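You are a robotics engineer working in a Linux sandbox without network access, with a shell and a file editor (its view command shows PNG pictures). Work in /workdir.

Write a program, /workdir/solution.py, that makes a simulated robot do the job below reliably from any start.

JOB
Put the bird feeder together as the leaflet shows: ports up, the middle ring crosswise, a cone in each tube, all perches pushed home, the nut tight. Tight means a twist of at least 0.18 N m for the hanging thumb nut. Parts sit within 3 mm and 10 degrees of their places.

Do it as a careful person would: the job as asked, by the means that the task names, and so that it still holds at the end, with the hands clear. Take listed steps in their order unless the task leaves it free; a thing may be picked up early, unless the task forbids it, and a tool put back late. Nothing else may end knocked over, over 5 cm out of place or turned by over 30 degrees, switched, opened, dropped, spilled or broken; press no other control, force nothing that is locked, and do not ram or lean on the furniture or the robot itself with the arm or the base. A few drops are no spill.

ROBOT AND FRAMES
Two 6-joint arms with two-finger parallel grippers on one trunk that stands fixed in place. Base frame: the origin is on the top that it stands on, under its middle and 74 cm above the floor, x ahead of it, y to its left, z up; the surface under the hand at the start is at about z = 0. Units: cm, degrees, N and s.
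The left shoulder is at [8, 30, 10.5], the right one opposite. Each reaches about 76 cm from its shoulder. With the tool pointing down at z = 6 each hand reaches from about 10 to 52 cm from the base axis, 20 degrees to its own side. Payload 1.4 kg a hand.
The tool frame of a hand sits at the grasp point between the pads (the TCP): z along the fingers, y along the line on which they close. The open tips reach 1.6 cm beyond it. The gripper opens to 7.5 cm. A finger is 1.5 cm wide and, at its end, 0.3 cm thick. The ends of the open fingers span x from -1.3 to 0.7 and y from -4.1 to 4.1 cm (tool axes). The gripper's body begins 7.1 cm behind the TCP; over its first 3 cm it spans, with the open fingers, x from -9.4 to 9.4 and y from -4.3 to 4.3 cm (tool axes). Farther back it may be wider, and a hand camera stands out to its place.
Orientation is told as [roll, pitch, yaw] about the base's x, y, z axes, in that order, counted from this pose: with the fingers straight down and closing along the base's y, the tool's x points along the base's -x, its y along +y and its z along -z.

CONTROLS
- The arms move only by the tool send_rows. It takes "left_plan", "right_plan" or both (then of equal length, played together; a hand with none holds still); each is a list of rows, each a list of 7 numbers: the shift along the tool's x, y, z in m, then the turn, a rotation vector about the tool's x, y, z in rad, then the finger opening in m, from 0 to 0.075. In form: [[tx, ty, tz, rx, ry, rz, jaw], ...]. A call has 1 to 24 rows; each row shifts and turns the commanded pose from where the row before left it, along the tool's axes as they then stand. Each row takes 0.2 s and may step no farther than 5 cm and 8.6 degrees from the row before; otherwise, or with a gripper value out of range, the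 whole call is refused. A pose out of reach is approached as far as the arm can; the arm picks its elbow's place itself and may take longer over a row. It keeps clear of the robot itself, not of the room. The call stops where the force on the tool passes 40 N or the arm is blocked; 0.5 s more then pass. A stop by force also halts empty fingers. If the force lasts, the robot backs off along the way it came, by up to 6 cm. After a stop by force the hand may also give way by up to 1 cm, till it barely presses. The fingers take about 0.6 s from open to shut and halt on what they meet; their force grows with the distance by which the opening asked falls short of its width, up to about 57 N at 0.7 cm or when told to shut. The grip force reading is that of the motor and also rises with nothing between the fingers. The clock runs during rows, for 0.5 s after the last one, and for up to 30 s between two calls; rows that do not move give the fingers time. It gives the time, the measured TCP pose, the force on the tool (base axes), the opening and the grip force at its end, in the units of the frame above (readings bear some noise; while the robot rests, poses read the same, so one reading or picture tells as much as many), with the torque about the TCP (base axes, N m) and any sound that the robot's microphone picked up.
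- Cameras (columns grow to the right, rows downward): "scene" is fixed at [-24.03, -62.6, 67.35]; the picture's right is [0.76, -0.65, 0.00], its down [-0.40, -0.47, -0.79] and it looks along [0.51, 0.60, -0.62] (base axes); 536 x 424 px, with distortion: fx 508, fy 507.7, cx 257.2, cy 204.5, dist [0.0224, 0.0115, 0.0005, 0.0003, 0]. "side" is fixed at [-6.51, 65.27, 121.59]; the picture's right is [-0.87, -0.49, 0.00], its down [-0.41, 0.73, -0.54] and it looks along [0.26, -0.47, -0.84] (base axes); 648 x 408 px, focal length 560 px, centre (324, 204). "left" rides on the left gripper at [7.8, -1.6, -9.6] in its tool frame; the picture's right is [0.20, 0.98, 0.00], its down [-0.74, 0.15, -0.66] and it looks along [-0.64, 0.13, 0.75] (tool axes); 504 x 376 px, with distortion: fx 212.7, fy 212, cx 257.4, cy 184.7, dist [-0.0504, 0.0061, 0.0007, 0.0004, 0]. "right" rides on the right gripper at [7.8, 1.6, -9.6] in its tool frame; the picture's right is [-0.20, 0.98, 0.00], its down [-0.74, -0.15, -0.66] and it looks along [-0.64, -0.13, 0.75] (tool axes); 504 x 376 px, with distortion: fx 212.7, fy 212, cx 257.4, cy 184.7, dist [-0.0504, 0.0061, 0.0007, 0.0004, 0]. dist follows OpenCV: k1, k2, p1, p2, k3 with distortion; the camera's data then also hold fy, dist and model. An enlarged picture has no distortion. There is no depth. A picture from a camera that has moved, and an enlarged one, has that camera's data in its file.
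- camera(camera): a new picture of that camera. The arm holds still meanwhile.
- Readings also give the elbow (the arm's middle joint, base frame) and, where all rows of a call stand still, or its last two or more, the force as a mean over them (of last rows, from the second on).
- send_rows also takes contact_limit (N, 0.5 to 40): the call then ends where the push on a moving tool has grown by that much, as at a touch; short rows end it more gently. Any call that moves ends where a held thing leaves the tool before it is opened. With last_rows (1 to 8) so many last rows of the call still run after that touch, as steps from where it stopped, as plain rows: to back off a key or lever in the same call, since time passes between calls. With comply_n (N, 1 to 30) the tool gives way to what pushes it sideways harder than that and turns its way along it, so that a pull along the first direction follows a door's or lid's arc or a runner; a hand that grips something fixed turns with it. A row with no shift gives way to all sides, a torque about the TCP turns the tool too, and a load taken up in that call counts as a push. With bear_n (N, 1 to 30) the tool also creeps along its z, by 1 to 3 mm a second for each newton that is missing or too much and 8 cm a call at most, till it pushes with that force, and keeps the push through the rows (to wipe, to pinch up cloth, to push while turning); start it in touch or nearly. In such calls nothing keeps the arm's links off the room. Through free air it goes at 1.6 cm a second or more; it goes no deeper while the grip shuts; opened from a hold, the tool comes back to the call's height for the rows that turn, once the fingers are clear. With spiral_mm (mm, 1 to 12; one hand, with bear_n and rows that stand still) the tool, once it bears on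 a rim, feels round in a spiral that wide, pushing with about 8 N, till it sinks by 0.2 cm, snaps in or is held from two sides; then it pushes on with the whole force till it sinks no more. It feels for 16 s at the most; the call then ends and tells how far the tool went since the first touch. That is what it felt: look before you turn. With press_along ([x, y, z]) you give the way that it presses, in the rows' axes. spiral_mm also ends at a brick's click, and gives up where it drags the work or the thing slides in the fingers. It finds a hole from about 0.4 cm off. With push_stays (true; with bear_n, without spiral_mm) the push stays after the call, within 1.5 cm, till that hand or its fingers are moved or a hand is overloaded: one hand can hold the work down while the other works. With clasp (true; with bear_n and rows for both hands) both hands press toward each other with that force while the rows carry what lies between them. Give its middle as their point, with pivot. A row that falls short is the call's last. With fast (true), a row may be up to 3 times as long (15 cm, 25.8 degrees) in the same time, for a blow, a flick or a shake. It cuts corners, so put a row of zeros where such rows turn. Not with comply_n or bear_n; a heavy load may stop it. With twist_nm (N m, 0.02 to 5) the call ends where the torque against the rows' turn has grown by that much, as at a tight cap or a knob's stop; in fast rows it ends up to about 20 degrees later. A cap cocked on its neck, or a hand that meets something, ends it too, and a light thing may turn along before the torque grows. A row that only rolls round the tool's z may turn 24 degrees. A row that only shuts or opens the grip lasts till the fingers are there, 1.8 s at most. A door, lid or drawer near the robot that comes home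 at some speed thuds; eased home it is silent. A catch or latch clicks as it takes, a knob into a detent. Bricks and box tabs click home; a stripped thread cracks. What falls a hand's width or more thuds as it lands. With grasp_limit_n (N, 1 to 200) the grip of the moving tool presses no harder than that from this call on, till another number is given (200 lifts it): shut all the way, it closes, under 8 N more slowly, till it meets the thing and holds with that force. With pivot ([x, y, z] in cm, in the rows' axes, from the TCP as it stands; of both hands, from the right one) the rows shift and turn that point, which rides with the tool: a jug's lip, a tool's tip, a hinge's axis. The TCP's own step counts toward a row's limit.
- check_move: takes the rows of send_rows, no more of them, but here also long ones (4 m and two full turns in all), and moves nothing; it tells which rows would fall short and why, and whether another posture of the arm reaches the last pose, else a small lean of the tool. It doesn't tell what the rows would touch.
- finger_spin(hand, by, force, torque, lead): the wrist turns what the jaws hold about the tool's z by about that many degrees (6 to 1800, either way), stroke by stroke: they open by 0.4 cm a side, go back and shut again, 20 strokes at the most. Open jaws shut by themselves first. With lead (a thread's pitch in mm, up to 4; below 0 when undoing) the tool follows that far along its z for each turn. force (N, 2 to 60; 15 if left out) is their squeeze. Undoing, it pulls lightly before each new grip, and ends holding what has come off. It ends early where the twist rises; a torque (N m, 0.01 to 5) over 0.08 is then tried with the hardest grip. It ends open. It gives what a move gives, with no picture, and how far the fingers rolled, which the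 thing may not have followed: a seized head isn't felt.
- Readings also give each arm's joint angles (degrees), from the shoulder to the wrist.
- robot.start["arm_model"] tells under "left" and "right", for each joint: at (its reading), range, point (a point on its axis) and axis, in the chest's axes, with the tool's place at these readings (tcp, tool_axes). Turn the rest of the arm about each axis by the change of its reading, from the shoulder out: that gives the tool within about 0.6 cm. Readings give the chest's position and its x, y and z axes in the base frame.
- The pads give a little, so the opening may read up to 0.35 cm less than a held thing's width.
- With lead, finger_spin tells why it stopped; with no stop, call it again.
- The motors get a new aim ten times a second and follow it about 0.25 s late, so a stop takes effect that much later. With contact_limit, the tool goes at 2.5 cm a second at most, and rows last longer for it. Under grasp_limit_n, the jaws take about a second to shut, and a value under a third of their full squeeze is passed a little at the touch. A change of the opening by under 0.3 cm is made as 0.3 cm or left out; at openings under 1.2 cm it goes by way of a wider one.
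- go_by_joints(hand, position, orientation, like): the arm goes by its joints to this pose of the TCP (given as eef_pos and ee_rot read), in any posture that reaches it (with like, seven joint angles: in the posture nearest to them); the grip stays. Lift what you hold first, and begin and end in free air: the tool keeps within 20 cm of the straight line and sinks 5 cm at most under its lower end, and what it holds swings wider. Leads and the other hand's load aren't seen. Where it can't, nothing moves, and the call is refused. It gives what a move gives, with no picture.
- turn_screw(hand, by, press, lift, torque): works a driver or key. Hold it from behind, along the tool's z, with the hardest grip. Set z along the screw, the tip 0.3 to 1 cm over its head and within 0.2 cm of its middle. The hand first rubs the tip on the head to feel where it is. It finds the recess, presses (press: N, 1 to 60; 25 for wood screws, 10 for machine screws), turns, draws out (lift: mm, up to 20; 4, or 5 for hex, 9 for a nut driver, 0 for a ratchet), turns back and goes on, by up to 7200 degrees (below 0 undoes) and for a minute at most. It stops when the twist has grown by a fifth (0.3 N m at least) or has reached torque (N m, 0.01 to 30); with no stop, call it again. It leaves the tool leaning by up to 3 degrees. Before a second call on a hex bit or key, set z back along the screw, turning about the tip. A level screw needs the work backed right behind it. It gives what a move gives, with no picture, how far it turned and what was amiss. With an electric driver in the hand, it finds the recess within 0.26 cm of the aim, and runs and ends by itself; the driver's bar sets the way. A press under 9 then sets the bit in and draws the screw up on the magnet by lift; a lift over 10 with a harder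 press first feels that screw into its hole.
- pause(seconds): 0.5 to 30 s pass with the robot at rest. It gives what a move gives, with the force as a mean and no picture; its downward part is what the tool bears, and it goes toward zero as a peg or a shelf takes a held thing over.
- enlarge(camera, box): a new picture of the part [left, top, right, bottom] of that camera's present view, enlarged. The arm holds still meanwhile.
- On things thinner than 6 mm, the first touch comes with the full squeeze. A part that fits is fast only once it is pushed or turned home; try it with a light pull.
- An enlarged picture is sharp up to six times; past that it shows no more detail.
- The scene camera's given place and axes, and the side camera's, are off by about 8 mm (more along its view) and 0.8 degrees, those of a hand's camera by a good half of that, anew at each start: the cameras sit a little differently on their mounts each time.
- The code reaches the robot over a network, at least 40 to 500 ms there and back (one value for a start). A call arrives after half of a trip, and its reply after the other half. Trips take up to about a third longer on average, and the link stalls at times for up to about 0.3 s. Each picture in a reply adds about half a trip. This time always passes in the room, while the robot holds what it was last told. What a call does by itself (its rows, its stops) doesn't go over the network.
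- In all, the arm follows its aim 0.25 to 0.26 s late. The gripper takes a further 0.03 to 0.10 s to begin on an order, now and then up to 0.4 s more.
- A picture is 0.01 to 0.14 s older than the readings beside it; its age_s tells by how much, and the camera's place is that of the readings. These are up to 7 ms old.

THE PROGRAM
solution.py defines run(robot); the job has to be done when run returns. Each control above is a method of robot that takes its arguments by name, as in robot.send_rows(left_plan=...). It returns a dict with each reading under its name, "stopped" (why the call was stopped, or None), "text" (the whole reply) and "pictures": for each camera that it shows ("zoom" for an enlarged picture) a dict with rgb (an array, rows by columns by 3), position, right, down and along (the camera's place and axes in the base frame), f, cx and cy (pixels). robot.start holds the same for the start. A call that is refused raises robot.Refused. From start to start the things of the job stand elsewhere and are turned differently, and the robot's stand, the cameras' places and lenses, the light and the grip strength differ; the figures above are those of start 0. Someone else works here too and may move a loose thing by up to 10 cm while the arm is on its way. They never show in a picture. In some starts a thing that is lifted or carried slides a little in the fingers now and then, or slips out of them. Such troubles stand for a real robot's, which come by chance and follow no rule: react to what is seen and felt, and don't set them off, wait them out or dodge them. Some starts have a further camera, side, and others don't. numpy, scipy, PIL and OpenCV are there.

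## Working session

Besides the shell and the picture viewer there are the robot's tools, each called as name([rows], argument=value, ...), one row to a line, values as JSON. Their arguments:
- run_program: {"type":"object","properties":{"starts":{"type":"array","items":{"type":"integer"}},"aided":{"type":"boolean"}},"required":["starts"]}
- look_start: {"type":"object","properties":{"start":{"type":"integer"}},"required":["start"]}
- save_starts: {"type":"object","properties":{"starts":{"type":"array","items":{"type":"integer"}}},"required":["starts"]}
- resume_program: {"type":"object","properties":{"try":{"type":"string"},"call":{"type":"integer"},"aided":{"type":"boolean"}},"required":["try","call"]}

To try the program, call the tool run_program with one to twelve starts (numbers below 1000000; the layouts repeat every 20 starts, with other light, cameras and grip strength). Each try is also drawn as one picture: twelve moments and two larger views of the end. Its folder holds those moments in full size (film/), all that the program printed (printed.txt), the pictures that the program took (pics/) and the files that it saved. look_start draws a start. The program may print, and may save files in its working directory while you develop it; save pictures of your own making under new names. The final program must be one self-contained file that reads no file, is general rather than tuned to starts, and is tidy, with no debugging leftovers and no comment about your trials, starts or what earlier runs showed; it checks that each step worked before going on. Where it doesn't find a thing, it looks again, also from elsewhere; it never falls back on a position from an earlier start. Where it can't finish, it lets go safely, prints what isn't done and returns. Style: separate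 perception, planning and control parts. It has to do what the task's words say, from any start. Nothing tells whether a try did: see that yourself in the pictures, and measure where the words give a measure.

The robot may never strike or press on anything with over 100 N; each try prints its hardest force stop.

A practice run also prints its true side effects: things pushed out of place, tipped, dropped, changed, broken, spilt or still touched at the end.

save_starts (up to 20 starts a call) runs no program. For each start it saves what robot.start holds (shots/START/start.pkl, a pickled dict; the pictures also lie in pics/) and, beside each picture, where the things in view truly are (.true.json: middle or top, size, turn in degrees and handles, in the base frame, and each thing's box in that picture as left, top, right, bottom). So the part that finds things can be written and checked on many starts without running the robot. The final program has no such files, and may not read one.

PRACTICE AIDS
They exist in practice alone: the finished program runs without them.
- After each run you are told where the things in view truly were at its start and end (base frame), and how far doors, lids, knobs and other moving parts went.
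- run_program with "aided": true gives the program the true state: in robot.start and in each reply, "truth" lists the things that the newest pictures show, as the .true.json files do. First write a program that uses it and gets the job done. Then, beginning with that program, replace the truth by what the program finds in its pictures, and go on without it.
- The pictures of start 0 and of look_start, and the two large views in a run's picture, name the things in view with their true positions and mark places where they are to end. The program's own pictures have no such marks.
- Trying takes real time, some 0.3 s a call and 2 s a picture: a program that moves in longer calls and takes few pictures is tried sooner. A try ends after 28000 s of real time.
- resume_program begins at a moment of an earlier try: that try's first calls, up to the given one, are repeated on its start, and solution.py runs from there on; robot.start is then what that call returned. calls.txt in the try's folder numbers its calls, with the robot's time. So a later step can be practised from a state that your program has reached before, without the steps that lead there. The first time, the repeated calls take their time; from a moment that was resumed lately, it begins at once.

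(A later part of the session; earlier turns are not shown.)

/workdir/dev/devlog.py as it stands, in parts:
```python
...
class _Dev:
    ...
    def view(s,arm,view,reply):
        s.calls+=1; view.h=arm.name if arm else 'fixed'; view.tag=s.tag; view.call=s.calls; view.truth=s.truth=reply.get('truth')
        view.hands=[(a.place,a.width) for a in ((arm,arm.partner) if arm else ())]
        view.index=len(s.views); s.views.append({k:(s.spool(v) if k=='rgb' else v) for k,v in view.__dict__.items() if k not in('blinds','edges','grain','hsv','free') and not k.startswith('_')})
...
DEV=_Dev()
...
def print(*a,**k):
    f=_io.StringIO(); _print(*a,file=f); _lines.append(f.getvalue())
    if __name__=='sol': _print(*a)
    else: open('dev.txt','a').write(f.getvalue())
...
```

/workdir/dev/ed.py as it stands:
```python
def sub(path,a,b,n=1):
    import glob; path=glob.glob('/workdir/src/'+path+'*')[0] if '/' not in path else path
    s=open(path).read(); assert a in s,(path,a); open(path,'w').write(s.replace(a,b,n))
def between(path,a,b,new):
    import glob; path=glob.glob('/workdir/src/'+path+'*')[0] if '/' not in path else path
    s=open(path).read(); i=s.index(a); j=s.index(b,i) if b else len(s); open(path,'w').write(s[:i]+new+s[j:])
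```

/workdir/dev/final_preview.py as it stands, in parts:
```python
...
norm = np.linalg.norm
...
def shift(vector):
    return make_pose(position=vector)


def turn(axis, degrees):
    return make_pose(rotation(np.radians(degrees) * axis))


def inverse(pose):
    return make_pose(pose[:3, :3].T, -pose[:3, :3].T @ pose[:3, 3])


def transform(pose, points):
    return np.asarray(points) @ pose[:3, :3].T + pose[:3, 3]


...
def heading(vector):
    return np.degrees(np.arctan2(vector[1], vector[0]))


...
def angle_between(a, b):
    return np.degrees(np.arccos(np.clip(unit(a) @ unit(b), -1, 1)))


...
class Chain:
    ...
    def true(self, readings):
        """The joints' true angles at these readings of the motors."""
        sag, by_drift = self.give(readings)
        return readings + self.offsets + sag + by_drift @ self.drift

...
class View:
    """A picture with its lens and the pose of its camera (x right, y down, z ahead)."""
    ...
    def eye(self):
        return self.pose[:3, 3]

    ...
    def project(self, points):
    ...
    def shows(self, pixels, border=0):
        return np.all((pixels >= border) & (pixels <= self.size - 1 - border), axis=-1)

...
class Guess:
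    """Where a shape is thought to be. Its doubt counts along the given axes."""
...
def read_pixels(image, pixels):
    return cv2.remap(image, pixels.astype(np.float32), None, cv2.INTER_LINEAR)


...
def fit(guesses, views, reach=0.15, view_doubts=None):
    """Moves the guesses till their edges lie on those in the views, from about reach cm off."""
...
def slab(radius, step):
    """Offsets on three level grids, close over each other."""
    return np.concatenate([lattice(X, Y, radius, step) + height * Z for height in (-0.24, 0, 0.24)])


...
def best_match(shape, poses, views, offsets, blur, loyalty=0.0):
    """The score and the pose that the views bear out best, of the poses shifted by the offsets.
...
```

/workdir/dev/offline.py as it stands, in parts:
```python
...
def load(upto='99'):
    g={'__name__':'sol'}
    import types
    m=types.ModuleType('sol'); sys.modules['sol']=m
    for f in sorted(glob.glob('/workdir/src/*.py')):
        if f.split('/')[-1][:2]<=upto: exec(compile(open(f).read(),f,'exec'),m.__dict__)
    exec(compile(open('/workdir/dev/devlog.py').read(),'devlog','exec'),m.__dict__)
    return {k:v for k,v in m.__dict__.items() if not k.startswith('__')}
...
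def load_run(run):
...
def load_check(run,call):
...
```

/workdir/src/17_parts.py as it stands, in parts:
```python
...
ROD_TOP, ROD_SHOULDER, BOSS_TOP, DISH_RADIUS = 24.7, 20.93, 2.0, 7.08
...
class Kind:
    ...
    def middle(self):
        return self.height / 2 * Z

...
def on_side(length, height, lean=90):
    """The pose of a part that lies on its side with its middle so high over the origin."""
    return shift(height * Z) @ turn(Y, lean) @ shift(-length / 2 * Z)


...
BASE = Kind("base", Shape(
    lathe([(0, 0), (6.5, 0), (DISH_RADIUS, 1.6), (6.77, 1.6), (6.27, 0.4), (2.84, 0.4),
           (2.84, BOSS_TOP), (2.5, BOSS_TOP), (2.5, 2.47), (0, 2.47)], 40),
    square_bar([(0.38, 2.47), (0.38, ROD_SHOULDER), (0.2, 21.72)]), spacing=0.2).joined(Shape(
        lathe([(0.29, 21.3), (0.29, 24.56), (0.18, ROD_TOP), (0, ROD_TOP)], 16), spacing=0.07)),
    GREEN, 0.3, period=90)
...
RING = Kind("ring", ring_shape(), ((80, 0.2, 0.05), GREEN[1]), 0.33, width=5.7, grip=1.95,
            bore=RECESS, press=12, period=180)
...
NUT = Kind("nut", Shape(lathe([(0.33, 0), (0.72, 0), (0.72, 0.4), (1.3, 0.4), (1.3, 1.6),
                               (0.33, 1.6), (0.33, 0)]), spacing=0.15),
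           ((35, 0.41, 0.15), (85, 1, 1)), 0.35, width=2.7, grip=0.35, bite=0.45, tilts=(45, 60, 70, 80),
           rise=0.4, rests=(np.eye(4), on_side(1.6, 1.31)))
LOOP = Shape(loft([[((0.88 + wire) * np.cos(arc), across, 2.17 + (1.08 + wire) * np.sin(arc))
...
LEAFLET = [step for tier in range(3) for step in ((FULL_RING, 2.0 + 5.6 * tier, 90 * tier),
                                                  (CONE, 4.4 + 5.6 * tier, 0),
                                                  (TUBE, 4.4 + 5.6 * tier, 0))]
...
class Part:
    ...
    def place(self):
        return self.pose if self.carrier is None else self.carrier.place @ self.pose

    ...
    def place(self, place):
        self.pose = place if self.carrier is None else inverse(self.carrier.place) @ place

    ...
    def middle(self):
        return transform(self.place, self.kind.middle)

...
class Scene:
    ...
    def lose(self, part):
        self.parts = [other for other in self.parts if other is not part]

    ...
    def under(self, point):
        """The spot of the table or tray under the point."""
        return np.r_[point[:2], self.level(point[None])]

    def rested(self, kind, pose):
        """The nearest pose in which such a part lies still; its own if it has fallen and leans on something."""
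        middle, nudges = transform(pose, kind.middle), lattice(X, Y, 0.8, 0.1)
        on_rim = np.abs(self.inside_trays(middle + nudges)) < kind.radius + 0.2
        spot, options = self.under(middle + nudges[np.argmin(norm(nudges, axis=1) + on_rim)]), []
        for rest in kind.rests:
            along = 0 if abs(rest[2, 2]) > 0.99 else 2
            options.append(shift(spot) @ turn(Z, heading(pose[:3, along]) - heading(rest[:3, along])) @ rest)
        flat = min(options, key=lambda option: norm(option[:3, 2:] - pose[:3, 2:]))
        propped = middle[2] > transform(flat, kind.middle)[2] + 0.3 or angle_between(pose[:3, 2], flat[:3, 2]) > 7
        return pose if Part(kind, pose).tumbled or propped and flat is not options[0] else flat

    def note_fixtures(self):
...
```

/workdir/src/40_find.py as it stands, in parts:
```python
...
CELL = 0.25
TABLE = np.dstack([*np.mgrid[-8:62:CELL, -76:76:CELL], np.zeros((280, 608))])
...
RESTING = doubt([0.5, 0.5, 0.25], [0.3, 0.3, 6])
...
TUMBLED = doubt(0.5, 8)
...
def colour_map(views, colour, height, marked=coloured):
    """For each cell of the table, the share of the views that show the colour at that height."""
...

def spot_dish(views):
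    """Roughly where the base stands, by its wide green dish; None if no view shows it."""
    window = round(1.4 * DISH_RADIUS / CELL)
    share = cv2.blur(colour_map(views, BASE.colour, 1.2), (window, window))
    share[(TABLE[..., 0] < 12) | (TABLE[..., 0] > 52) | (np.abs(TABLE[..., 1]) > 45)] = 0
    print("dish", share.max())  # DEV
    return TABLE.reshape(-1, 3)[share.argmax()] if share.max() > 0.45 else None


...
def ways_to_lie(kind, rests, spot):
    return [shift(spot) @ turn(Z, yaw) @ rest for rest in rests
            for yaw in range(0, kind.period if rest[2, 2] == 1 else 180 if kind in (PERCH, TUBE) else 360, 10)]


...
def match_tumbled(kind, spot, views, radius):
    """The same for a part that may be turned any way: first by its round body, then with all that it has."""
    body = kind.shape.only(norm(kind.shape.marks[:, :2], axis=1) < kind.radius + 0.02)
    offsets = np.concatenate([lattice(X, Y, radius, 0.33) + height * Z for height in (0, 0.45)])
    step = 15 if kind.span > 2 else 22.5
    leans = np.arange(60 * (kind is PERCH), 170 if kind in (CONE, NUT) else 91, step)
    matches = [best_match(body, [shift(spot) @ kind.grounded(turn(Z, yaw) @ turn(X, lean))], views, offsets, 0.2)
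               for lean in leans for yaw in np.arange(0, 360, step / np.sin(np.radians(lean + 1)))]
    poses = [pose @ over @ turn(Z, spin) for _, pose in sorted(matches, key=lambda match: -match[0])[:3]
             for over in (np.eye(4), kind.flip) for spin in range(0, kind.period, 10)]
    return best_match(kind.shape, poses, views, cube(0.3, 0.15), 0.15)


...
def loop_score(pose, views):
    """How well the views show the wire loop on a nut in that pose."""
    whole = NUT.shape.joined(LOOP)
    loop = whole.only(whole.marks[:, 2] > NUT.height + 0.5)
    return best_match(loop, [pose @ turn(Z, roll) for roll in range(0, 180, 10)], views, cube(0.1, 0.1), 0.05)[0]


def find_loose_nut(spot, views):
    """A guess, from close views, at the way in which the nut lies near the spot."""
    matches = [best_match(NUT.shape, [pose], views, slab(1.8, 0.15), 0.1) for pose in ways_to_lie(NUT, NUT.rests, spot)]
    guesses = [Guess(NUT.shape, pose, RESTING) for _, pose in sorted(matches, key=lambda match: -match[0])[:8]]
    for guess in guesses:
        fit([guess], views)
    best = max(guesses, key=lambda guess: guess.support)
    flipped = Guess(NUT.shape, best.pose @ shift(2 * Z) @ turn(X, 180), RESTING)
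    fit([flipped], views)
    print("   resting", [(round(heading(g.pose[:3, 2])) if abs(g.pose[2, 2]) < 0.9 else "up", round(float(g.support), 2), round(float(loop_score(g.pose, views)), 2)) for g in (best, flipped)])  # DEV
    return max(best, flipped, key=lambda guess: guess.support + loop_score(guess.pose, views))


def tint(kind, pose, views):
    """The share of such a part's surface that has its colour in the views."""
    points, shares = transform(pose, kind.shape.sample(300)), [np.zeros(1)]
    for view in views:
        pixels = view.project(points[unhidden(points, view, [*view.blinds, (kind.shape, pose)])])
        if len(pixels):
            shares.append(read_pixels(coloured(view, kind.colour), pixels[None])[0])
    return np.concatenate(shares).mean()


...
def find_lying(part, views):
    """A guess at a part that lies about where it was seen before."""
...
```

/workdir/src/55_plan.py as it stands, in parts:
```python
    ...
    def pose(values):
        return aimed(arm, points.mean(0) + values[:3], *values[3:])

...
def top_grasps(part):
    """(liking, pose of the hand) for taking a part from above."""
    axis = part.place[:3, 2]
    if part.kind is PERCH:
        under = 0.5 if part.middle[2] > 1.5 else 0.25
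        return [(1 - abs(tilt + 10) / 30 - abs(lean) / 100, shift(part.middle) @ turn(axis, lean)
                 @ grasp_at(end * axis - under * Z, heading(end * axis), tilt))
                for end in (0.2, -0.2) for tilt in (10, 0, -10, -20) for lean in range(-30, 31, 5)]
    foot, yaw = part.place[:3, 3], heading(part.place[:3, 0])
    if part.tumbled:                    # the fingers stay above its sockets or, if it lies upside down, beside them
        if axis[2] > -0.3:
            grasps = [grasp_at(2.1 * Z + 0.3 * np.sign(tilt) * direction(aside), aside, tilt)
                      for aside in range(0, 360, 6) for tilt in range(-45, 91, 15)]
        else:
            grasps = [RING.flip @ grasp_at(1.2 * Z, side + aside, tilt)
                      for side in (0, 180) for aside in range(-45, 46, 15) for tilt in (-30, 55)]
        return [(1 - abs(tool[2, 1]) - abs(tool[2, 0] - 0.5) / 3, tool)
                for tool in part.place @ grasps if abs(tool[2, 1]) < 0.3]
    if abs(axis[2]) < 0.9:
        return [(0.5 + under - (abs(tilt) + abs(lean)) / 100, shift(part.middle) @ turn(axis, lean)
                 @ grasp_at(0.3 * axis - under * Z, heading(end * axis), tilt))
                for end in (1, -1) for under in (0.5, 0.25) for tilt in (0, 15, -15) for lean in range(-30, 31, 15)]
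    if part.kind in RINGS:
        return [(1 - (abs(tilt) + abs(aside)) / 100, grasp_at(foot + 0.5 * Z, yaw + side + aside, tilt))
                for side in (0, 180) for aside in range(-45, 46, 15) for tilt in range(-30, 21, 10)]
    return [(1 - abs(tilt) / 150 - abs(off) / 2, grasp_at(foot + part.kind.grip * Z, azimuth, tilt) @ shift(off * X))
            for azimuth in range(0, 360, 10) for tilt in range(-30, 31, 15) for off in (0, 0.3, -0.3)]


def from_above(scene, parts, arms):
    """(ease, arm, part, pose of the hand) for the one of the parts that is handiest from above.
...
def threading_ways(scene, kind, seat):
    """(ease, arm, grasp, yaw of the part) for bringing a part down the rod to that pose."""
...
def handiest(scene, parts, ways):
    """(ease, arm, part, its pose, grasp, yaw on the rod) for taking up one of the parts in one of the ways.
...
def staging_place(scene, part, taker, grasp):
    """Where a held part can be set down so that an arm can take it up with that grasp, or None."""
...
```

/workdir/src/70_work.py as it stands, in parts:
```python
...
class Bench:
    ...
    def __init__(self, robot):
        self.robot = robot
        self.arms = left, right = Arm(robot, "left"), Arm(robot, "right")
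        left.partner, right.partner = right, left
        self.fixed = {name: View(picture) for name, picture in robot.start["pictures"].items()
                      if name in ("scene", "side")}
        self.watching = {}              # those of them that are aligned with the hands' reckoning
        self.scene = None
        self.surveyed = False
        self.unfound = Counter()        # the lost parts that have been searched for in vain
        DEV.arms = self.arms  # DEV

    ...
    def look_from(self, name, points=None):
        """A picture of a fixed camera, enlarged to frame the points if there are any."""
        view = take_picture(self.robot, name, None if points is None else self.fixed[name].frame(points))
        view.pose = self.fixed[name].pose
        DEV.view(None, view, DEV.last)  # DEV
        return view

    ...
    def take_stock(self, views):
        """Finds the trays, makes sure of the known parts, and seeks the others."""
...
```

save_starts(starts=[520,521,522,523,524,525,526,527,528,529,530,531,532,533,534,535,536,537,538,539])

```text
shots/520: start.pkl, pics/000_scene.true.json, pics/000_right.true.json, pics/000_left.true.json, pics/000_side.true.json
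shots/521: start.pkl, pics/000_scene.true.json, pics/000_right.true.json, pics/000_left.true.json, pics/000_side.true.json
shots/522: start.pkl, pics/000_scene.true.json, pics/000_right.true.json, pics/000_left.true.json, pics/000_side.true.json
shots/523: start.pkl, pics/000_scene.true.json, pics/000_right.true.json, pics/000_left.true.json, pics/000_side.true.json
shots/524: start.pkl, pics/000_scene.true.json, pics/000_right.true.json, pics/000_left.true.json, pics/000_side.true.json
shots/525: start.pkl, pics/000_scene.true.json, pics/000_right.true.json, pics/000_left.true.json, pics/000_side.true.json
shots/526: start.pkl, pics/000_scene.true.json, pics/000_right.true.json, pics/000_left.true.json, pics/000_side.true.json
shots/527: start.pkl, pics/000_scene.true.json, pics/000_right.true.json, pics/000_left.true.json, pics/000_side.true.json
shots/528: start.pkl, pics/000_scene.true.json, pics/000_right.true.json, pics/000_left.true.json, pics/000_side.true.json
shots/529: start.pkl, pics/000_scene.true.json, pics/000_right.true.json, pics/000_left.true.json, pics/000_side.true.json
shots/530: start.pkl, pics/000_scene.true.json, pics/000_right.true.json, pics/000_left.true.json, pics/000_side.true.json
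shots/531: start.pkl, pics/000_scene.true.json, pics/000_right.true.json, pics/000_left.true.json, pics/000_side.true.json
shots/532: start.pkl, pics/000_scene.true.json, pics/000_right.true.json, pics/000_left.true.json, pics/000_side.true.json
shots/533: start.pkl, pics/000_scene.true.json, pics/000_right.true.json, pics/000_left.true.json, pics/000_side.true.json
shots/534: start.pkl, pics/000_scene.true.json, pics/000_right.true.json, pics/000_left.true.json, pics/000_side.true.json
shots/535: start.pkl, pics/000_scene.true.json, pics/000_right.true.json, pics/000_left.true.json, pics/000_side.true.json
shots/536: start.pkl, pics/000_scene.true.json, pics/000_right.true.json, pics/000_left.true.json, pics/000_side.true.json
shots/537: start.pkl, pics/000_scene.true.json, pics/000_right.true.json, pics/000_left.true.json, pics/000_side.true.json
shots/538: start.pkl, pics/000_scene.true.json, pics/000_right.true.json, pics/000_left.true.json, pics/000_side.true.json
shots/539: start.pkl, pics/000_scene.true.json, pics/000_right.true.json, pics/000_left.true.json, pics/000_side.true.json
```

save_starts(starts=[540,541,542,543,544,545,546,547,548,549,550,551,552,553,554,555,556,557,558,183])

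```text
shots/540: start.pkl, pics/000_scene.true.json, pics/000_right.true.json, pics/000_left.true.json, pics/000_side.true.json
shots/541: start.pkl, pics/000_scene.true.json, pics/000_right.true.json, pics/000_left.true.json, pics/000_side.true.json
shots/542: start.pkl, pics/000_scene.true.json, pics/000_right.true.json, pics/000_left.true.json, pics/000_side.true.json
shots/543: start.pkl, pics/000_scene.true.json, pics/000_right.true.json, pics/000_left.true.json, pics/000_side.true.json
shots/544: start.pkl, pics/000_scene.true.json, pics/000_right.true.json, pics/000_left.true.json, pics/000_side.true.json
shots/545: start.pkl, pics/000_scene.true.json, pics/000_right.true.json, pics/000_left.true.json, pics/000_side.true.json
shots/546: start.pkl, pics/000_scene.true.json, pics/000_right.true.json, pics/000_left.true.json, pics/000_side.true.json
shots/547: start.pkl, pics/000_scene.true.json, pics/000_right.true.json, pics/000_left.true.json, pics/000_side.true.json
shots/548: start.pkl, pics/000_scene.true.json, pics/000_right.true.json, pics/000_left.true.json, pics/000_side.true.json
shots/549: start.pkl, pics/000_scene.true.json, pics/000_right.true.json, pics/000_left.true.json, pics/000_side.true.json
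shots/550: start.pkl, pics/000_scene.true.json, pics/000_right.true.json, pics/000_left.true.json, pics/000_side.true.json
shots/551: start.pkl, pics/000_scene.true.json, pics/000_right.true.json, pics/000_left.true.json, pics/000_side.true.json
shots/552: start.pkl, pics/000_scene.true.json, pics/000_right.true.json, pics/000_left.true.json, pics/000_side.true.json
shots/553: start.pkl, pics/000_scene.true.json, pics/000_right.true.json, pics/000_left.true.json, pics/000_side.true.json
shots/554: start.pkl, pics/000_scene.true.json, pics/000_right.true.json, pics/000_left.true.json, pics/000_side.true.json
shots/555: start.pkl, pics/000_scene.true.json, pics/000_right.true.json, pics/000_left.true.json, pics/000_side.true.json
shots/556: start.pkl, pics/000_scene.true.json, pics/000_right.true.json, pics/000_left.true.json, pics/000_side.true.json
shots/557: start.pkl, pics/000_scene.true.json, pics/000_right.true.json, pics/000_left.true.json, pics/000_side.true.json
shots/558: start.pkl, pics/000_scene.true.json, pics/000_right.true.json, pics/000_left.true.json, pics/000_side.true.json
shots/183: start.pkl, pics/000_scene.true.json, pics/000_right.true.json, pics/000_left.true.json, pics/000_side.true.json
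```

```bash
cd /workdir; sed -n 15,64p src/20_camera.py; for s in 180 182 184 186 187 188; do echo "## $s"; grep -B3 -A7 "^!!" runs/043_start$s/dev.txt | grep -v "climb\|perch?\|^== \|   lying.*0\.[5-9]./" | cut -c1-170; done
```

```text
class View:
    """A picture with its lens and the pose of its camera (x right, y down, z ahead)."""

    def __init__(self, picture):
        self.rgb = np.ascontiguousarray(picture["rgb"], np.uint8)
        self.size = np.array(self.rgb.shape[1::-1])
        self.focal = np.array([picture["f"], picture.get("fy", picture["f"])], float)
        self.centre = np.array([picture["cx"], picture["cy"]], float) - 0.5
        self.lens = np.array(picture.get("dist", np.zeros(5)), float)
        axes = orthonormal([picture["right"], picture["down"], picture["along"]])
        self.pose = make_pose(axes, picture["position"])
        self.hand = self.q = None       # the arm that carries the camera, and its joint readings
        self.blinds = []                # (shape, pose) of the fingers when it was taken
        self.gain = np.ones(3)          # undoes the camera's colour cast
        self._ridges = {}

    @property
    def eye(self):
        return self.pose[:3, 3]

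    def move(self, change):
        self.pose = change @ self.pose
        self.blinds = [(shape, change @ pose) for shape, pose in self.blinds[:3]] + self.blinds[3:]

    def project(self, points):
        local = (np.asarray(points) - self.eye) @ self.pose[:3, :3]
        depth = np.maximum(local[..., 2], 1e-3)
        x, y = np.clip(local[..., 0] / depth, -3, 3), np.clip(local[..., 1] / depth, -3, 3)
        k1, k2, p1, p2, k3 = self.lens
        r2 = x * x + y * y
        radial = 1 + r2 * (k1 + r2 * (k2 + r2 * k3))
        bent = [x * radial + 2 * p1 * x * y + p2 * (r2 + 2 * x * x),
                y * radial + 2 * p2 * x * y + p1 * (r2 + 2 * y * y)]
        return np.stack(bent, -1) * self.focal + self.centre

    def local_rays(self, pixels):
        bent = (np.reshape(pixels, (-1, 1, 2)) - self.centre) / self.focal
        flat = cv2.undistortPointsIter(bent, np.eye(3), self.lens, None, None, (3, 30, 1e-9))
        return unit(np.c_[flat[:, 0], np.ones(len(flat))])

    def shows(self, pixels, border=0):
        return np.all((pixels >= border) & (pixels <= self.size - 1 - border), axis=-1)

    def frame(self, points):
        """The part of the picture, of its own proportions, that holds the points."""
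        pixels = np.clip(self.project(points), 0, self.size)
        half = self.size / 2 * np.clip(((np.ptp(pixels, axis=0) + 30) / self.size).max(), 1 / 6, 1)
        middle = np.clip((pixels.min(0) + pixels.max(0)) / 2, half, self.size - half)
        return [int(round(edge)) for edge in (*(middle - half), *(middle + half))]
## 180
   handiest right 0.14 48
   fetch right 0.26
   lying washer [1.06 1.06 0.13 0.   0.01 2.36] 0.21/0.02
!! 1217 the washer isn't where it was
   stack [ 0.23 -0.07  0.13 -0.02 -0.16  0.21] 0.55
   yaw [32.11 -2.6   0.13] 0.55 []
## 182
   [1164] right stopped in row 4 (right hand): the held thing left the tool; the commanded pose is now the measured one
!! 1166 the right arm was stopped: stopped in row 4 (right hand): the held thing left the tool; the commanded pose is now the measured one
   stack [-0.01  0.11 -0.22  0.03  0.22  0.13] 0.53
   yaw [25.75 -8.7  -0.22] 0.53 []
## 184
   handiest right 0.96 54
   [1312] right stopped in row 4 (right hand): the held thing left the tool; the commanded pose is now the measured one
!! 1314 the right arm was stopped: stopped in row 4 (right hand): the held thing left the tool; the commanded pose is now the measured one
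   stack [-0.2  -0.04  0.11  0.03 -0.13 -0.21] 0.51
   yaw [25.2  -2.43  0.11] 0.51 []
## 186
   fetch left 0.55
   lying ring [ -0.38   1.36   0.2   -0.03   0.02 -11.12] 0.15/0.10
!! 856 the ring isn't where it was
   stack [-0.26  0.2  -0.    0.38 -0.08 -0.34] 0.52
   yaw [25.05 -2.31 -0.  ] 0.52 []
--
   fetch left 0.14
   [1032] left stopped in row 1 (left hand): the held thing left the tool; the commanded pose is now the measured one
!! 1034 the left arm was stopped: stopped in row 1 (left hand): the held thing left the tool; the commanded pose is now the measured one
   stack [ 0.03  0.09 -0.   -0.32  0.1  -0.  ] 0.56
   yaw [25.08 -2.21 -0.  ] 0.56 []
## 187
   rel [ 0.42  0.18 25.44] [0.26 0.27]
      relate [-0.48  0.24  0.12] 1.75 [0.61 0.71] [ 0.   -0.01  0.    0.01 -0.11  0.16]
   rel [-0.35 -0.28 24.99] [-0.17  0.07]
!! 462 the tube didn't go over the rod
   held tube [-0.07 -0.   -0.08  1.71 -0.82  1.12] 0.70/0.99 4.94
   down 0.5 -0.7 [ 0.02  0.05 -0.11]
   down 0.25 -0.8 [-0.05 -0.07 -0.09]
   down 0.05 -0.2 [ 0.17 -0.02  0.01]
   down -0.1 0.2 [ 0.17 -0.02  0.16]
## 188
   down 0.25 -0.3 [ 0.07 -0.21  0.21]
   down 0.05 3.9 [ 0.05 -0.22  0.36]
   down -0.1 7.5 [ 0.03 -0.18  0.48]
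!! 656 no free way for the left arm
   stack [ 0.03 -0.05  0.14 -0.04 -0.23  0.13] 0.55
   yaw [25.24 -3.    0.14] 0.55 []
```

```bash
cd /workdir/dev; sed -n '/step3 /,/^!!/p' ../runs/043_start187/dev.txt | grep -v climb | cut -c1-150 | tail -22; cat > e44.py <<'E'
from ed import *
sub('17','''rests=(np.eye(4), on_side(1.6, 1.31)))''','''rests=(np.eye(4), on_side(1.6, 1.31), on_side(1.6, 1.52, 125)))     # the last on its loop''')
sub('17','''        propped = middle[2] > transform(flat, kind.middle)[2] + 0.3 or angle_between(pose[:3, 2], flat[:3, 2]) > 7
        return pose if Part(kind, pose).tumbled or propped and flat is not options[0] else flat
''','''        lean, raised = angle_between(pose[:3, 2], flat[:3, 2]), middle[2] - transform(flat, kind.middle)[2]
        propped = lean > 12 if flat is options[0] else lean > 7 or raised > 0.3
        return pose if propped or Part(kind, pose).tumbled else flat
''')
sub('17','its own if it has fallen and leans on something','its own if it leans on something')
sub('55','''    if abs(axis[2]) < 0.9:
''','''    if axis[2] < 0.98:
''')
sub('40','''             for over in (np.eye(4), kind.flip) for spin in range(0, kind.period, 10)]
    return best_match(kind.shape''','''             for over in (np.eye(4), kind.flip)[:1 + (kind is RING)] for spin in range(0, kind.period, 10)]
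    return best_match(kind.shape''')
between('40','def find_loose_nut','def tint','''def find_loose_nut(spot, views):
    """A guess, from close views, at the way in which the nut lies near the spot. Its loop tells its top."""
    matches = [best_match(NUT.shape, [pose], views, slab(1.8, 0.15), 0.1) for pose in ways_to_lie(NUT, NUT.rests, spot)]
    guesses = [Guess(NUT.shape, pose, RESTING) for _, pose in sorted(matches, key=lambda match: -match[0])[:8]]
    for guess in guesses:
        fit([guess], views)
    best = max(guesses, key=lambda guess: guess.support)
    flipped = Guess(NUT.shape, best.pose @ shift(2 * Z) @ turn(X, 180), RESTING)
    propped = [Guess(NUT.shape, pose, TUMBLED) for pose in (best.pose, match_tumbled(NUT, spot, views, 1.4)[1])]
    for guess in [flipped] + 2 * propped:
        fit([guess], views)
    print("   resting", [(round(heading(g.pose[:3, 2])), round(angle_between(g.pose[:3, 2], Z)), round(float(g.support), 2), round(float(loop_score(g.pose, views)), 2)) for g in (best, flipped, *propped)])  # DEV
    return max(best, flipped, *propped,
               key=lambda guess: guess.support + loop_score(guess.pose, views) - 0.12 * (guess in propped))


''')
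sub('40','''def spot_dish(views):''','''def exposure_gain(view):
    """The gain that gives a fixed camera's view of the table a middling brightness."""
    pixels = view.project(TABLE[80:240:2, 140:470:2])
    return np.full(3, TABLE_BRIGHTNESS / np.median(read_pixels(view.rgb, pixels).max(2)[view.shows(pixels)]))


def spot_dish(views):''')
sub('40','''TEAL = ''','''TABLE_BRIGHTNESS = 165
TEAL = ''')
sub('70','''        self.watching = {} ''','''        for view in self.fixed.values():
            view.gain = exposure_gain(view)
        self.watching = {} ''')
sub('70','''        view.pose = self.fixed[name].pose
''','''        view.pose, view.gain = self.fixed[name].pose, self.fixed[name].gain
''')
E
PYTHONPATH=.:$PYTHONPATH python3 e44.py; cat > t160.py <<'E'
"dish spotting and exposures over saved starts"
from offline import *
import sol,json
sol.print=lambda *a,**k:None
def share(views):
    w=round(1.4*DISH_RADIUS/CELL); s=cv2.blur(colour_map(views,BASE.colour,1.2),(w,w)); s[(TABLE[...,0]<12)|(TABLE[...,0]>52)|(np.abs(TABLE[...,1])>45)]=0
    p=TABLE.reshape(-1,3)[s.argmax()]; s2=s*(norm(TABLE-p,axis=2)>11)
    return s.max(),p,s2.max()
R=[]
for d in sorted(glob.glob('/workdir/shots/*'),key=lambda d:int(d.split('/')[-1])):
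    st=pickle.load(open(d+'/start.pkl','rb')); V=[View(st['pictures'][n]) for n in('scene','side') if n in st['pictures']]
    T=json.load(open(d+'/pics/000_scene.true.json')); T=T if isinstance(T,list) else next(v for v in T.values() if isinstance(v,list))
    base=[t for t in T if 'base' in t['name']]; P=np.array(base[0].get('centre') or base[0].get('middle')) if base else np.zeros(3)
    old=share(V)[0]; V=[View(st['pictures'][n]) for n in('scene','side') if n in st['pictures']]
    for v in V: v.gain=exposure_gain(v)
    new,p,second=share(V); one=share(V[:1])
    hands=[st['pictures'][n]['rgb'] for n in('left','right')]
    R.append((int(d.split('/')[-1]),old,new,second,norm((p-P)[:2]),one[0],norm((one[1]-P)[:2]),V[0].gain[0],V[-1].gain[0],*[np.median(h[:150].max(2)) for h in hands],*[np.mean(h[:150].max(2)>=254) for h in hands]))
R=np.array(R); print('start old new second err sceneonly err g0 g1 medL medR clipL clipR'); print(np.percentile(R,[0,5,50,95,100],axis=0))
for col,sg in((1,1),(2,1),(5,1),(9,1),(10,1),(9,-1),(10,-1)): print(col,sg); print(R[np.argsort(sg*R[:,col])[:3]])
E
python3 t160.py; cat > t161.py <<'E'
from offline import *
L=load_run('/workdir/runs/043_start181'); job=load_check('043_start181',1403); sc=job.scene
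for p in list(sc.parts):
    if p.carrier: sc.lose(p)
job.take_stock([v for v in L['views'] if 1403<v.call<1560 and v.h!='fixed' and v.focal[0]<230]); nut=sc.parts[-1]; print(nut.middle,nut.place[:3,2])
for a,b in((1560,1566),(1725,1733),(2078,2083),(2285,2291),(2645,2652)):
    V=[v for v in L['views'] if a<=v.call<=b and v.h!='fixed' and v.focal[0]>300]; t=time.time()
    g=find_loose_nut(sc.under(nut.middle),V); print(len(V),transform(g.pose,NUT.middle),round(time.time()-t,1))
nut.pose=g.pose; print(from_above(sc,[nut],job.arms)[0]); k,h,a=LEAFLET[-1]; ways=threading_ways(sc,NUT,sc.base.place@shift(h*Z)); handiest(sc,[nut],ways)
v=[v for v in L['views'] if v.call==2655][0]; find_lying(nut,[v])
e,arm,part,tool=from_above(sc,[nut],job.arms); part.origin=part.place; part.pose=inverse(tool)@part.place; part.carrier=arm
print([None if (p:=staging_place(sc,part,ar,gr)) is None else p[:3,2:].T for _,ar,gr,_ in ways[::8][:2]])
for s in('182','185','190','179'):
    L=load_run('/workdir/runs/043_start'+s); f=[f for f in L['fits'] if f['tag']=='step13']; c=f[0]['call']; V=[L['views'][i[0]] for i in f[0]['views']]
    find_loose_nut(transform(f[0]['poses'][0],NUT.middle)*(1,1,0)+.2*Z,V)
E
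python3 t161.py | grep -v "   lying [rcpt]"
```

```text
   lying tube [ 0.   -0.16 -0.05  0.06  0.14  4.18] 0.65/0.99
   held tube [-0.1  -0.02 -0.06 -0.16 -1.1  -0.09] 0.67/0.99 4.94
   stack [ 0.13 -0.03 -0.24 -0.05  0.1   0.  ] 0.64
   held tube [ 0.08  0.03 -0.05 -0.48  1.53  0.2 ] 0.64/0.99 4.94
   palm 1.78
      relate [0.12 0.12 0.12] 1.57 [0.52 0.76] [ 0.04 -0.01  0.01 -0.69  0.36 -0.89]
   rel [ 0.16  0.32 25.98] [0.37 0.2 ]
      relate [-0.48  0.24  0.12] 1.74 [0.57 0.72] [ 0.03 -0.01  0.01 -0.12 -0.31  0.28]
   rel [-0.65  0.1  25.1 ] [-0.13 -0.01]
      relate [-0.12  0.48  0.24] 1.81 [0.64 0.72] [ 0.01 -0.01 -0.    0.14  0.04  0.18]
   rel [ 0.42  0.19 25.29] [ 0.21 -0.09]
      relate [-0.36  0.12  0.12] 1.72 [0.61 0.7 ] [-0.    0.01  0.01 -0.06 -0.05 -0.16]
   rel [-0.36 -0.31 25.05] [-0.09 -0.19]
      relate [-0.12  0.48  0.24] 1.74 [0.64 0.73] [ 0.01 -0.01 -0.01  0.07  0.08  0.03]
   rel [ 0.25  0.29 25.42] [ 0.04 -0.11]
      relate [-0.36  0.12  0.  ] 1.72 [0.63 0.71] [-0.01  0.    0.   -0.03 -0.01  0.06]
   rel [-0.32 -0.22 24.98] [-0.13 -0.06]
      relate [-0.12  0.48  0.24] 1.75 [0.63 0.73] [-0.    0.01 -0.   -0.04  0.1   0.09]
   rel [ 0.42  0.18 25.44] [0.26 0.27]
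      relate [-0.48  0.24  0.12] 1.75 [0.61 0.71] [ 0.   -0.01  0.    0.01 -0.11  0.16]
   rel [-0.35 -0.28 24.99] [-0.17  0.07]
!! 462 the tube didn't go over the rod
start old new second err sceneonly err g0 g1 medL medR clipL clipR
[[  0.     0.31   0.4    0.08   0.25   0.25   0.25   0.75   0.65 115.   141.     0.     0.  ]
 [  3.95   0.45   0.49   0.13   0.35   0.32   0.79   0.88   0.89 143.5  162.95   0.     0.  ]
 [518.5    0.83   0.84   0.27   1.06   0.79   2.51   1.03   1.   166.   184.     0.     0.  ]
 [554.05   0.91   0.91   0.36   2.31   0.88  41.27   1.24   1.19 192.2  208.05   0.     0.  ]
 [558.     0.92   0.92   0.37   2.76   0.9   45.23   1.46   1.47 230.   219.     0.05   0.01]]
1 1
[[183.     0.31   0.89   0.26   1.03   0.75   2.47   0.91   0.65 170.   197.     0.     0.  ]
 [535.     0.4    0.4    0.19   2.76   0.84   3.01   1.11   1.06 163.   167.     0.     0.  ]
 [ 11.     0.43   0.43   0.24   1.27   0.25  39.97   0.99   1.1  148.   179.     0.     0.  ]]
2 1
[[535.     0.4    0.4    0.19   2.76   0.84   3.01   1.11   1.06 163.   167.     0.     0.  ]
 [ 11.     0.43   0.43   0.24   1.27   0.25  39.97   0.99   1.1  148.   179.     0.     0.  ]
 [512.     0.43   0.43   0.32   0.9    0.32  39.78   0.98   0.89 165.   187.     0.     0.  ]]
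5 1
[[ 11.     0.43   0.43   0.24   1.27   0.25  39.97   0.99   1.1  148.   179.     0.     0.  ]
 [ 18.     0.65   0.65   0.27   0.79   0.27  41.26   1.28   1.14 151.   167.     0.     0.  ]
 [557.     0.56   0.56   0.27   0.79   0.29  41.54   1.19   1.07 147.   141.     0.     0.  ]]
9 1
[[542.     0.9    0.9    0.18   1.12   0.83   1.95   1.06   0.98 115.   176.     0.     0.  ]
 [507.     0.92   0.92   0.31   1.03   0.85   1.03   1.33   1.13 127.   192.     0.     0.  ]
 [524.     0.82   0.82   0.16   2.15   0.73   3.05   1.11   1.08 134.   175.     0.     0.  ]]
10 1
[[557.     0.56   0.56   0.27   0.79   0.29  41.54   1.19   1.07 147.   141.     0.     0.  ]
 [543.     0.91   0.91   0.36   0.79   0.86   1.03   1.13   1.01 156.   152.     0.     0.  ]
 [ 16.     0.87   0.87   0.36   1.25   0.85   1.06   1.03   0.96 183.   158.     0.     0.  ]]
9 -1
[[503.     0.81   0.81   0.23   1.03   0.7    2.25   1.05   0.9  230.   166.     0.05   0.  ]
 [514.     0.83   0.83   0.2    1.8    0.81   2.85   0.88   0.98 211.   184.     0.01   0.  ]
 [530.     0.89   0.89   0.25   2.02   0.83   3.16   1.01   0.99 197.   173.     0.     0.  ]]
10 -1
[[ 19.     0.9    0.9    0.25   2.02   0.86   3.5    0.96   0.99 171.   219.     0.     0.01]
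 [527.     0.61   0.61   0.28   1.06   0.35  40.13   0.95   0.95 151.   215.     0.     0.01]
 [551.     0.49   0.49   0.17   0.79   0.61   0.75   1.09   1.03 155.   213.     0.     0.  ]]
  seek nut 0.59/0.61(33.1 17.1 1.89; -0.55)
   lost []
[33.09 17.07  1.92] [ 0.46  0.67 -0.57]
   resting [(55, 125, 0.7, 0.59), (-124, 55, 0.64, 0.18), (55, 125, 0.71, 0.6), (55, 125, 0.7, 0.61)]
2 [33.08 17.02  1.94] 3.7
   resting [(55, 125, 0.73, 0.56), (-125, 55, 0.63, 0.04), (55, 124, 0.75, 0.6), (-44, 62, 0.38, 0.25)]
2 [33.07 17.02  2.05] 3.4
   resting [(54, 125, 0.66, 0.73), (-126, 55, 0.65, 0.11), (54, 124, 0.67, 0.64), (54, 124, 0.66, 0.64)]
2 [33.03 16.93  2.11] 3.6
   resting [(56, 125, 0.71, 0.77), (-124, 55, 0.64, 0.28), (56, 124, 0.71, 0.71), (-125, 56, 0.65, 0.28)]
2 [33.   17.07  2.12] 3.6
   resting [(55, 125, 0.67, 0.63), (-125, 56, 0.61, 0.06), (55, 124, 0.68, 0.61), (55, 124, 0.68, 0.61)]
2 [33.01 16.93  2.07] 3.2
0.9567548252511205
   handiest right 0.0 36
   lying nut [-0.02  0.11 -0.05  0.06 -0.05  0.12] 0.64/0.84
   climb staging_place [0. 0. 0. 0.] [ 34.  22.  22. 300.]
   climb staging_place [0. 0. 0. 0.] [ 37.  39. -53. 337.]
[None, None]
   resting [(27, 90, 0.76, 0.48), (-153, 90, 0.6, 0.07), (27, 90, 0.75, 0.5), (27, 90, 0.74, 0.5)]
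   resting [(-159, 90, 0.8, 0.5), (21, 90, 0.56, 0.21), (-159, 91, 0.81, 0.45), (-159, 91, 0.81, 0.48)]
   resting [(-42, 90, 0.7, 0.52), (138, 90, 0.63, 0.05), (-42, 89, 0.67, 0.53), (-42, 90, 0.68, 0.53)]
   resting [(-85, 90, 0.76, 0.53), (95, 90, 0.57, 0.1), (-85, 90, 0.75, 0.55), (-85, 90, 0.76, 0.55)]
```

```bash
cd /workdir; ls src dev | head -100; wc -l src/*.py
```

```text
dev:
__pycache__
at.py
build.sh
cal0.py
devlog.py
drill.py
drops.pkl
e1.py
e10.py
e11.py
e12.py
e13.py
e14.py
e15.py
e2.py
e20.py
e21.py
e3.py
e30.py
e31.py
e32.py
e33.py
e34.py
e35.py
e4.py
e40.py
e41.py
e42.py
e43.py
e44.py
e5.py
e6.py
e7.py
e8.py
e9.py
ed.py
ends.json
exp40.py
exp41.py
final.sh
final_preview.py
fitk.py
fits.py
kin.py
last2.py
lib0.py
lint.py
m.png
m2.png
m_base.py
m_finger.py
m_rest.py
m_ring.py
main.py
measure.py
mk40.py
montage.py
moved.py
mv.py
o1.txt
o2.txt
offline.py
old.py
pd.py
pd2.py
pics.py
reach.py
res.sh
scene_a.png
scene_b.png
sfm.py
show_truth.py
slips.py
src_c10
src_c11a
src_c12
src_c12a
src_c13
src_c14
src_c15
src_c16
src_c5
src_c6
src_c8
src_c9
src_v1
state.py
t1.py
t10.py
t100.py
t101.py
t102.py
t103.py
t104.py
t105.py
t106.py
t107.py
t108.py
t11.py
    18 src/00_head.py
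   188 src/10_geometry.py
    93 src/15_shapes.py
   321 src/17_parts.py
   215 src/20_camera.py
   147 src/30_fit.py
   425 src/40_find.py
   172 src/50_space.py
   358 src/55_plan.py
   275 src/60_arm.py
   368 src/70_work.py
   455 src/80_job.py
  3035 total
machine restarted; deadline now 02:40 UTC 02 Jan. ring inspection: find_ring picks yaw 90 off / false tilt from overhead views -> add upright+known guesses
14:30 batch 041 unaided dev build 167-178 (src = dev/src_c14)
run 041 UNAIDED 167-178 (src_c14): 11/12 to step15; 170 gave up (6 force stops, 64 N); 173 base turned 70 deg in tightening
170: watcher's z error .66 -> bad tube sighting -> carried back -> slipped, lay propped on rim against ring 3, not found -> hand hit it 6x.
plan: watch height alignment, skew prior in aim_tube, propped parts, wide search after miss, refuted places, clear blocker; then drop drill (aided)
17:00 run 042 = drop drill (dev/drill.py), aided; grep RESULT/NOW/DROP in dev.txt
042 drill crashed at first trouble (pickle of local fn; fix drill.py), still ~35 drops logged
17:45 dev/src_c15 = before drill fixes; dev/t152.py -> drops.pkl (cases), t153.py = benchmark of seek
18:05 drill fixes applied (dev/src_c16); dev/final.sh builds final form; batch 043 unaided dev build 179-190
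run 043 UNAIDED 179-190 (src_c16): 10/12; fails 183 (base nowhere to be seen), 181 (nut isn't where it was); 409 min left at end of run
```

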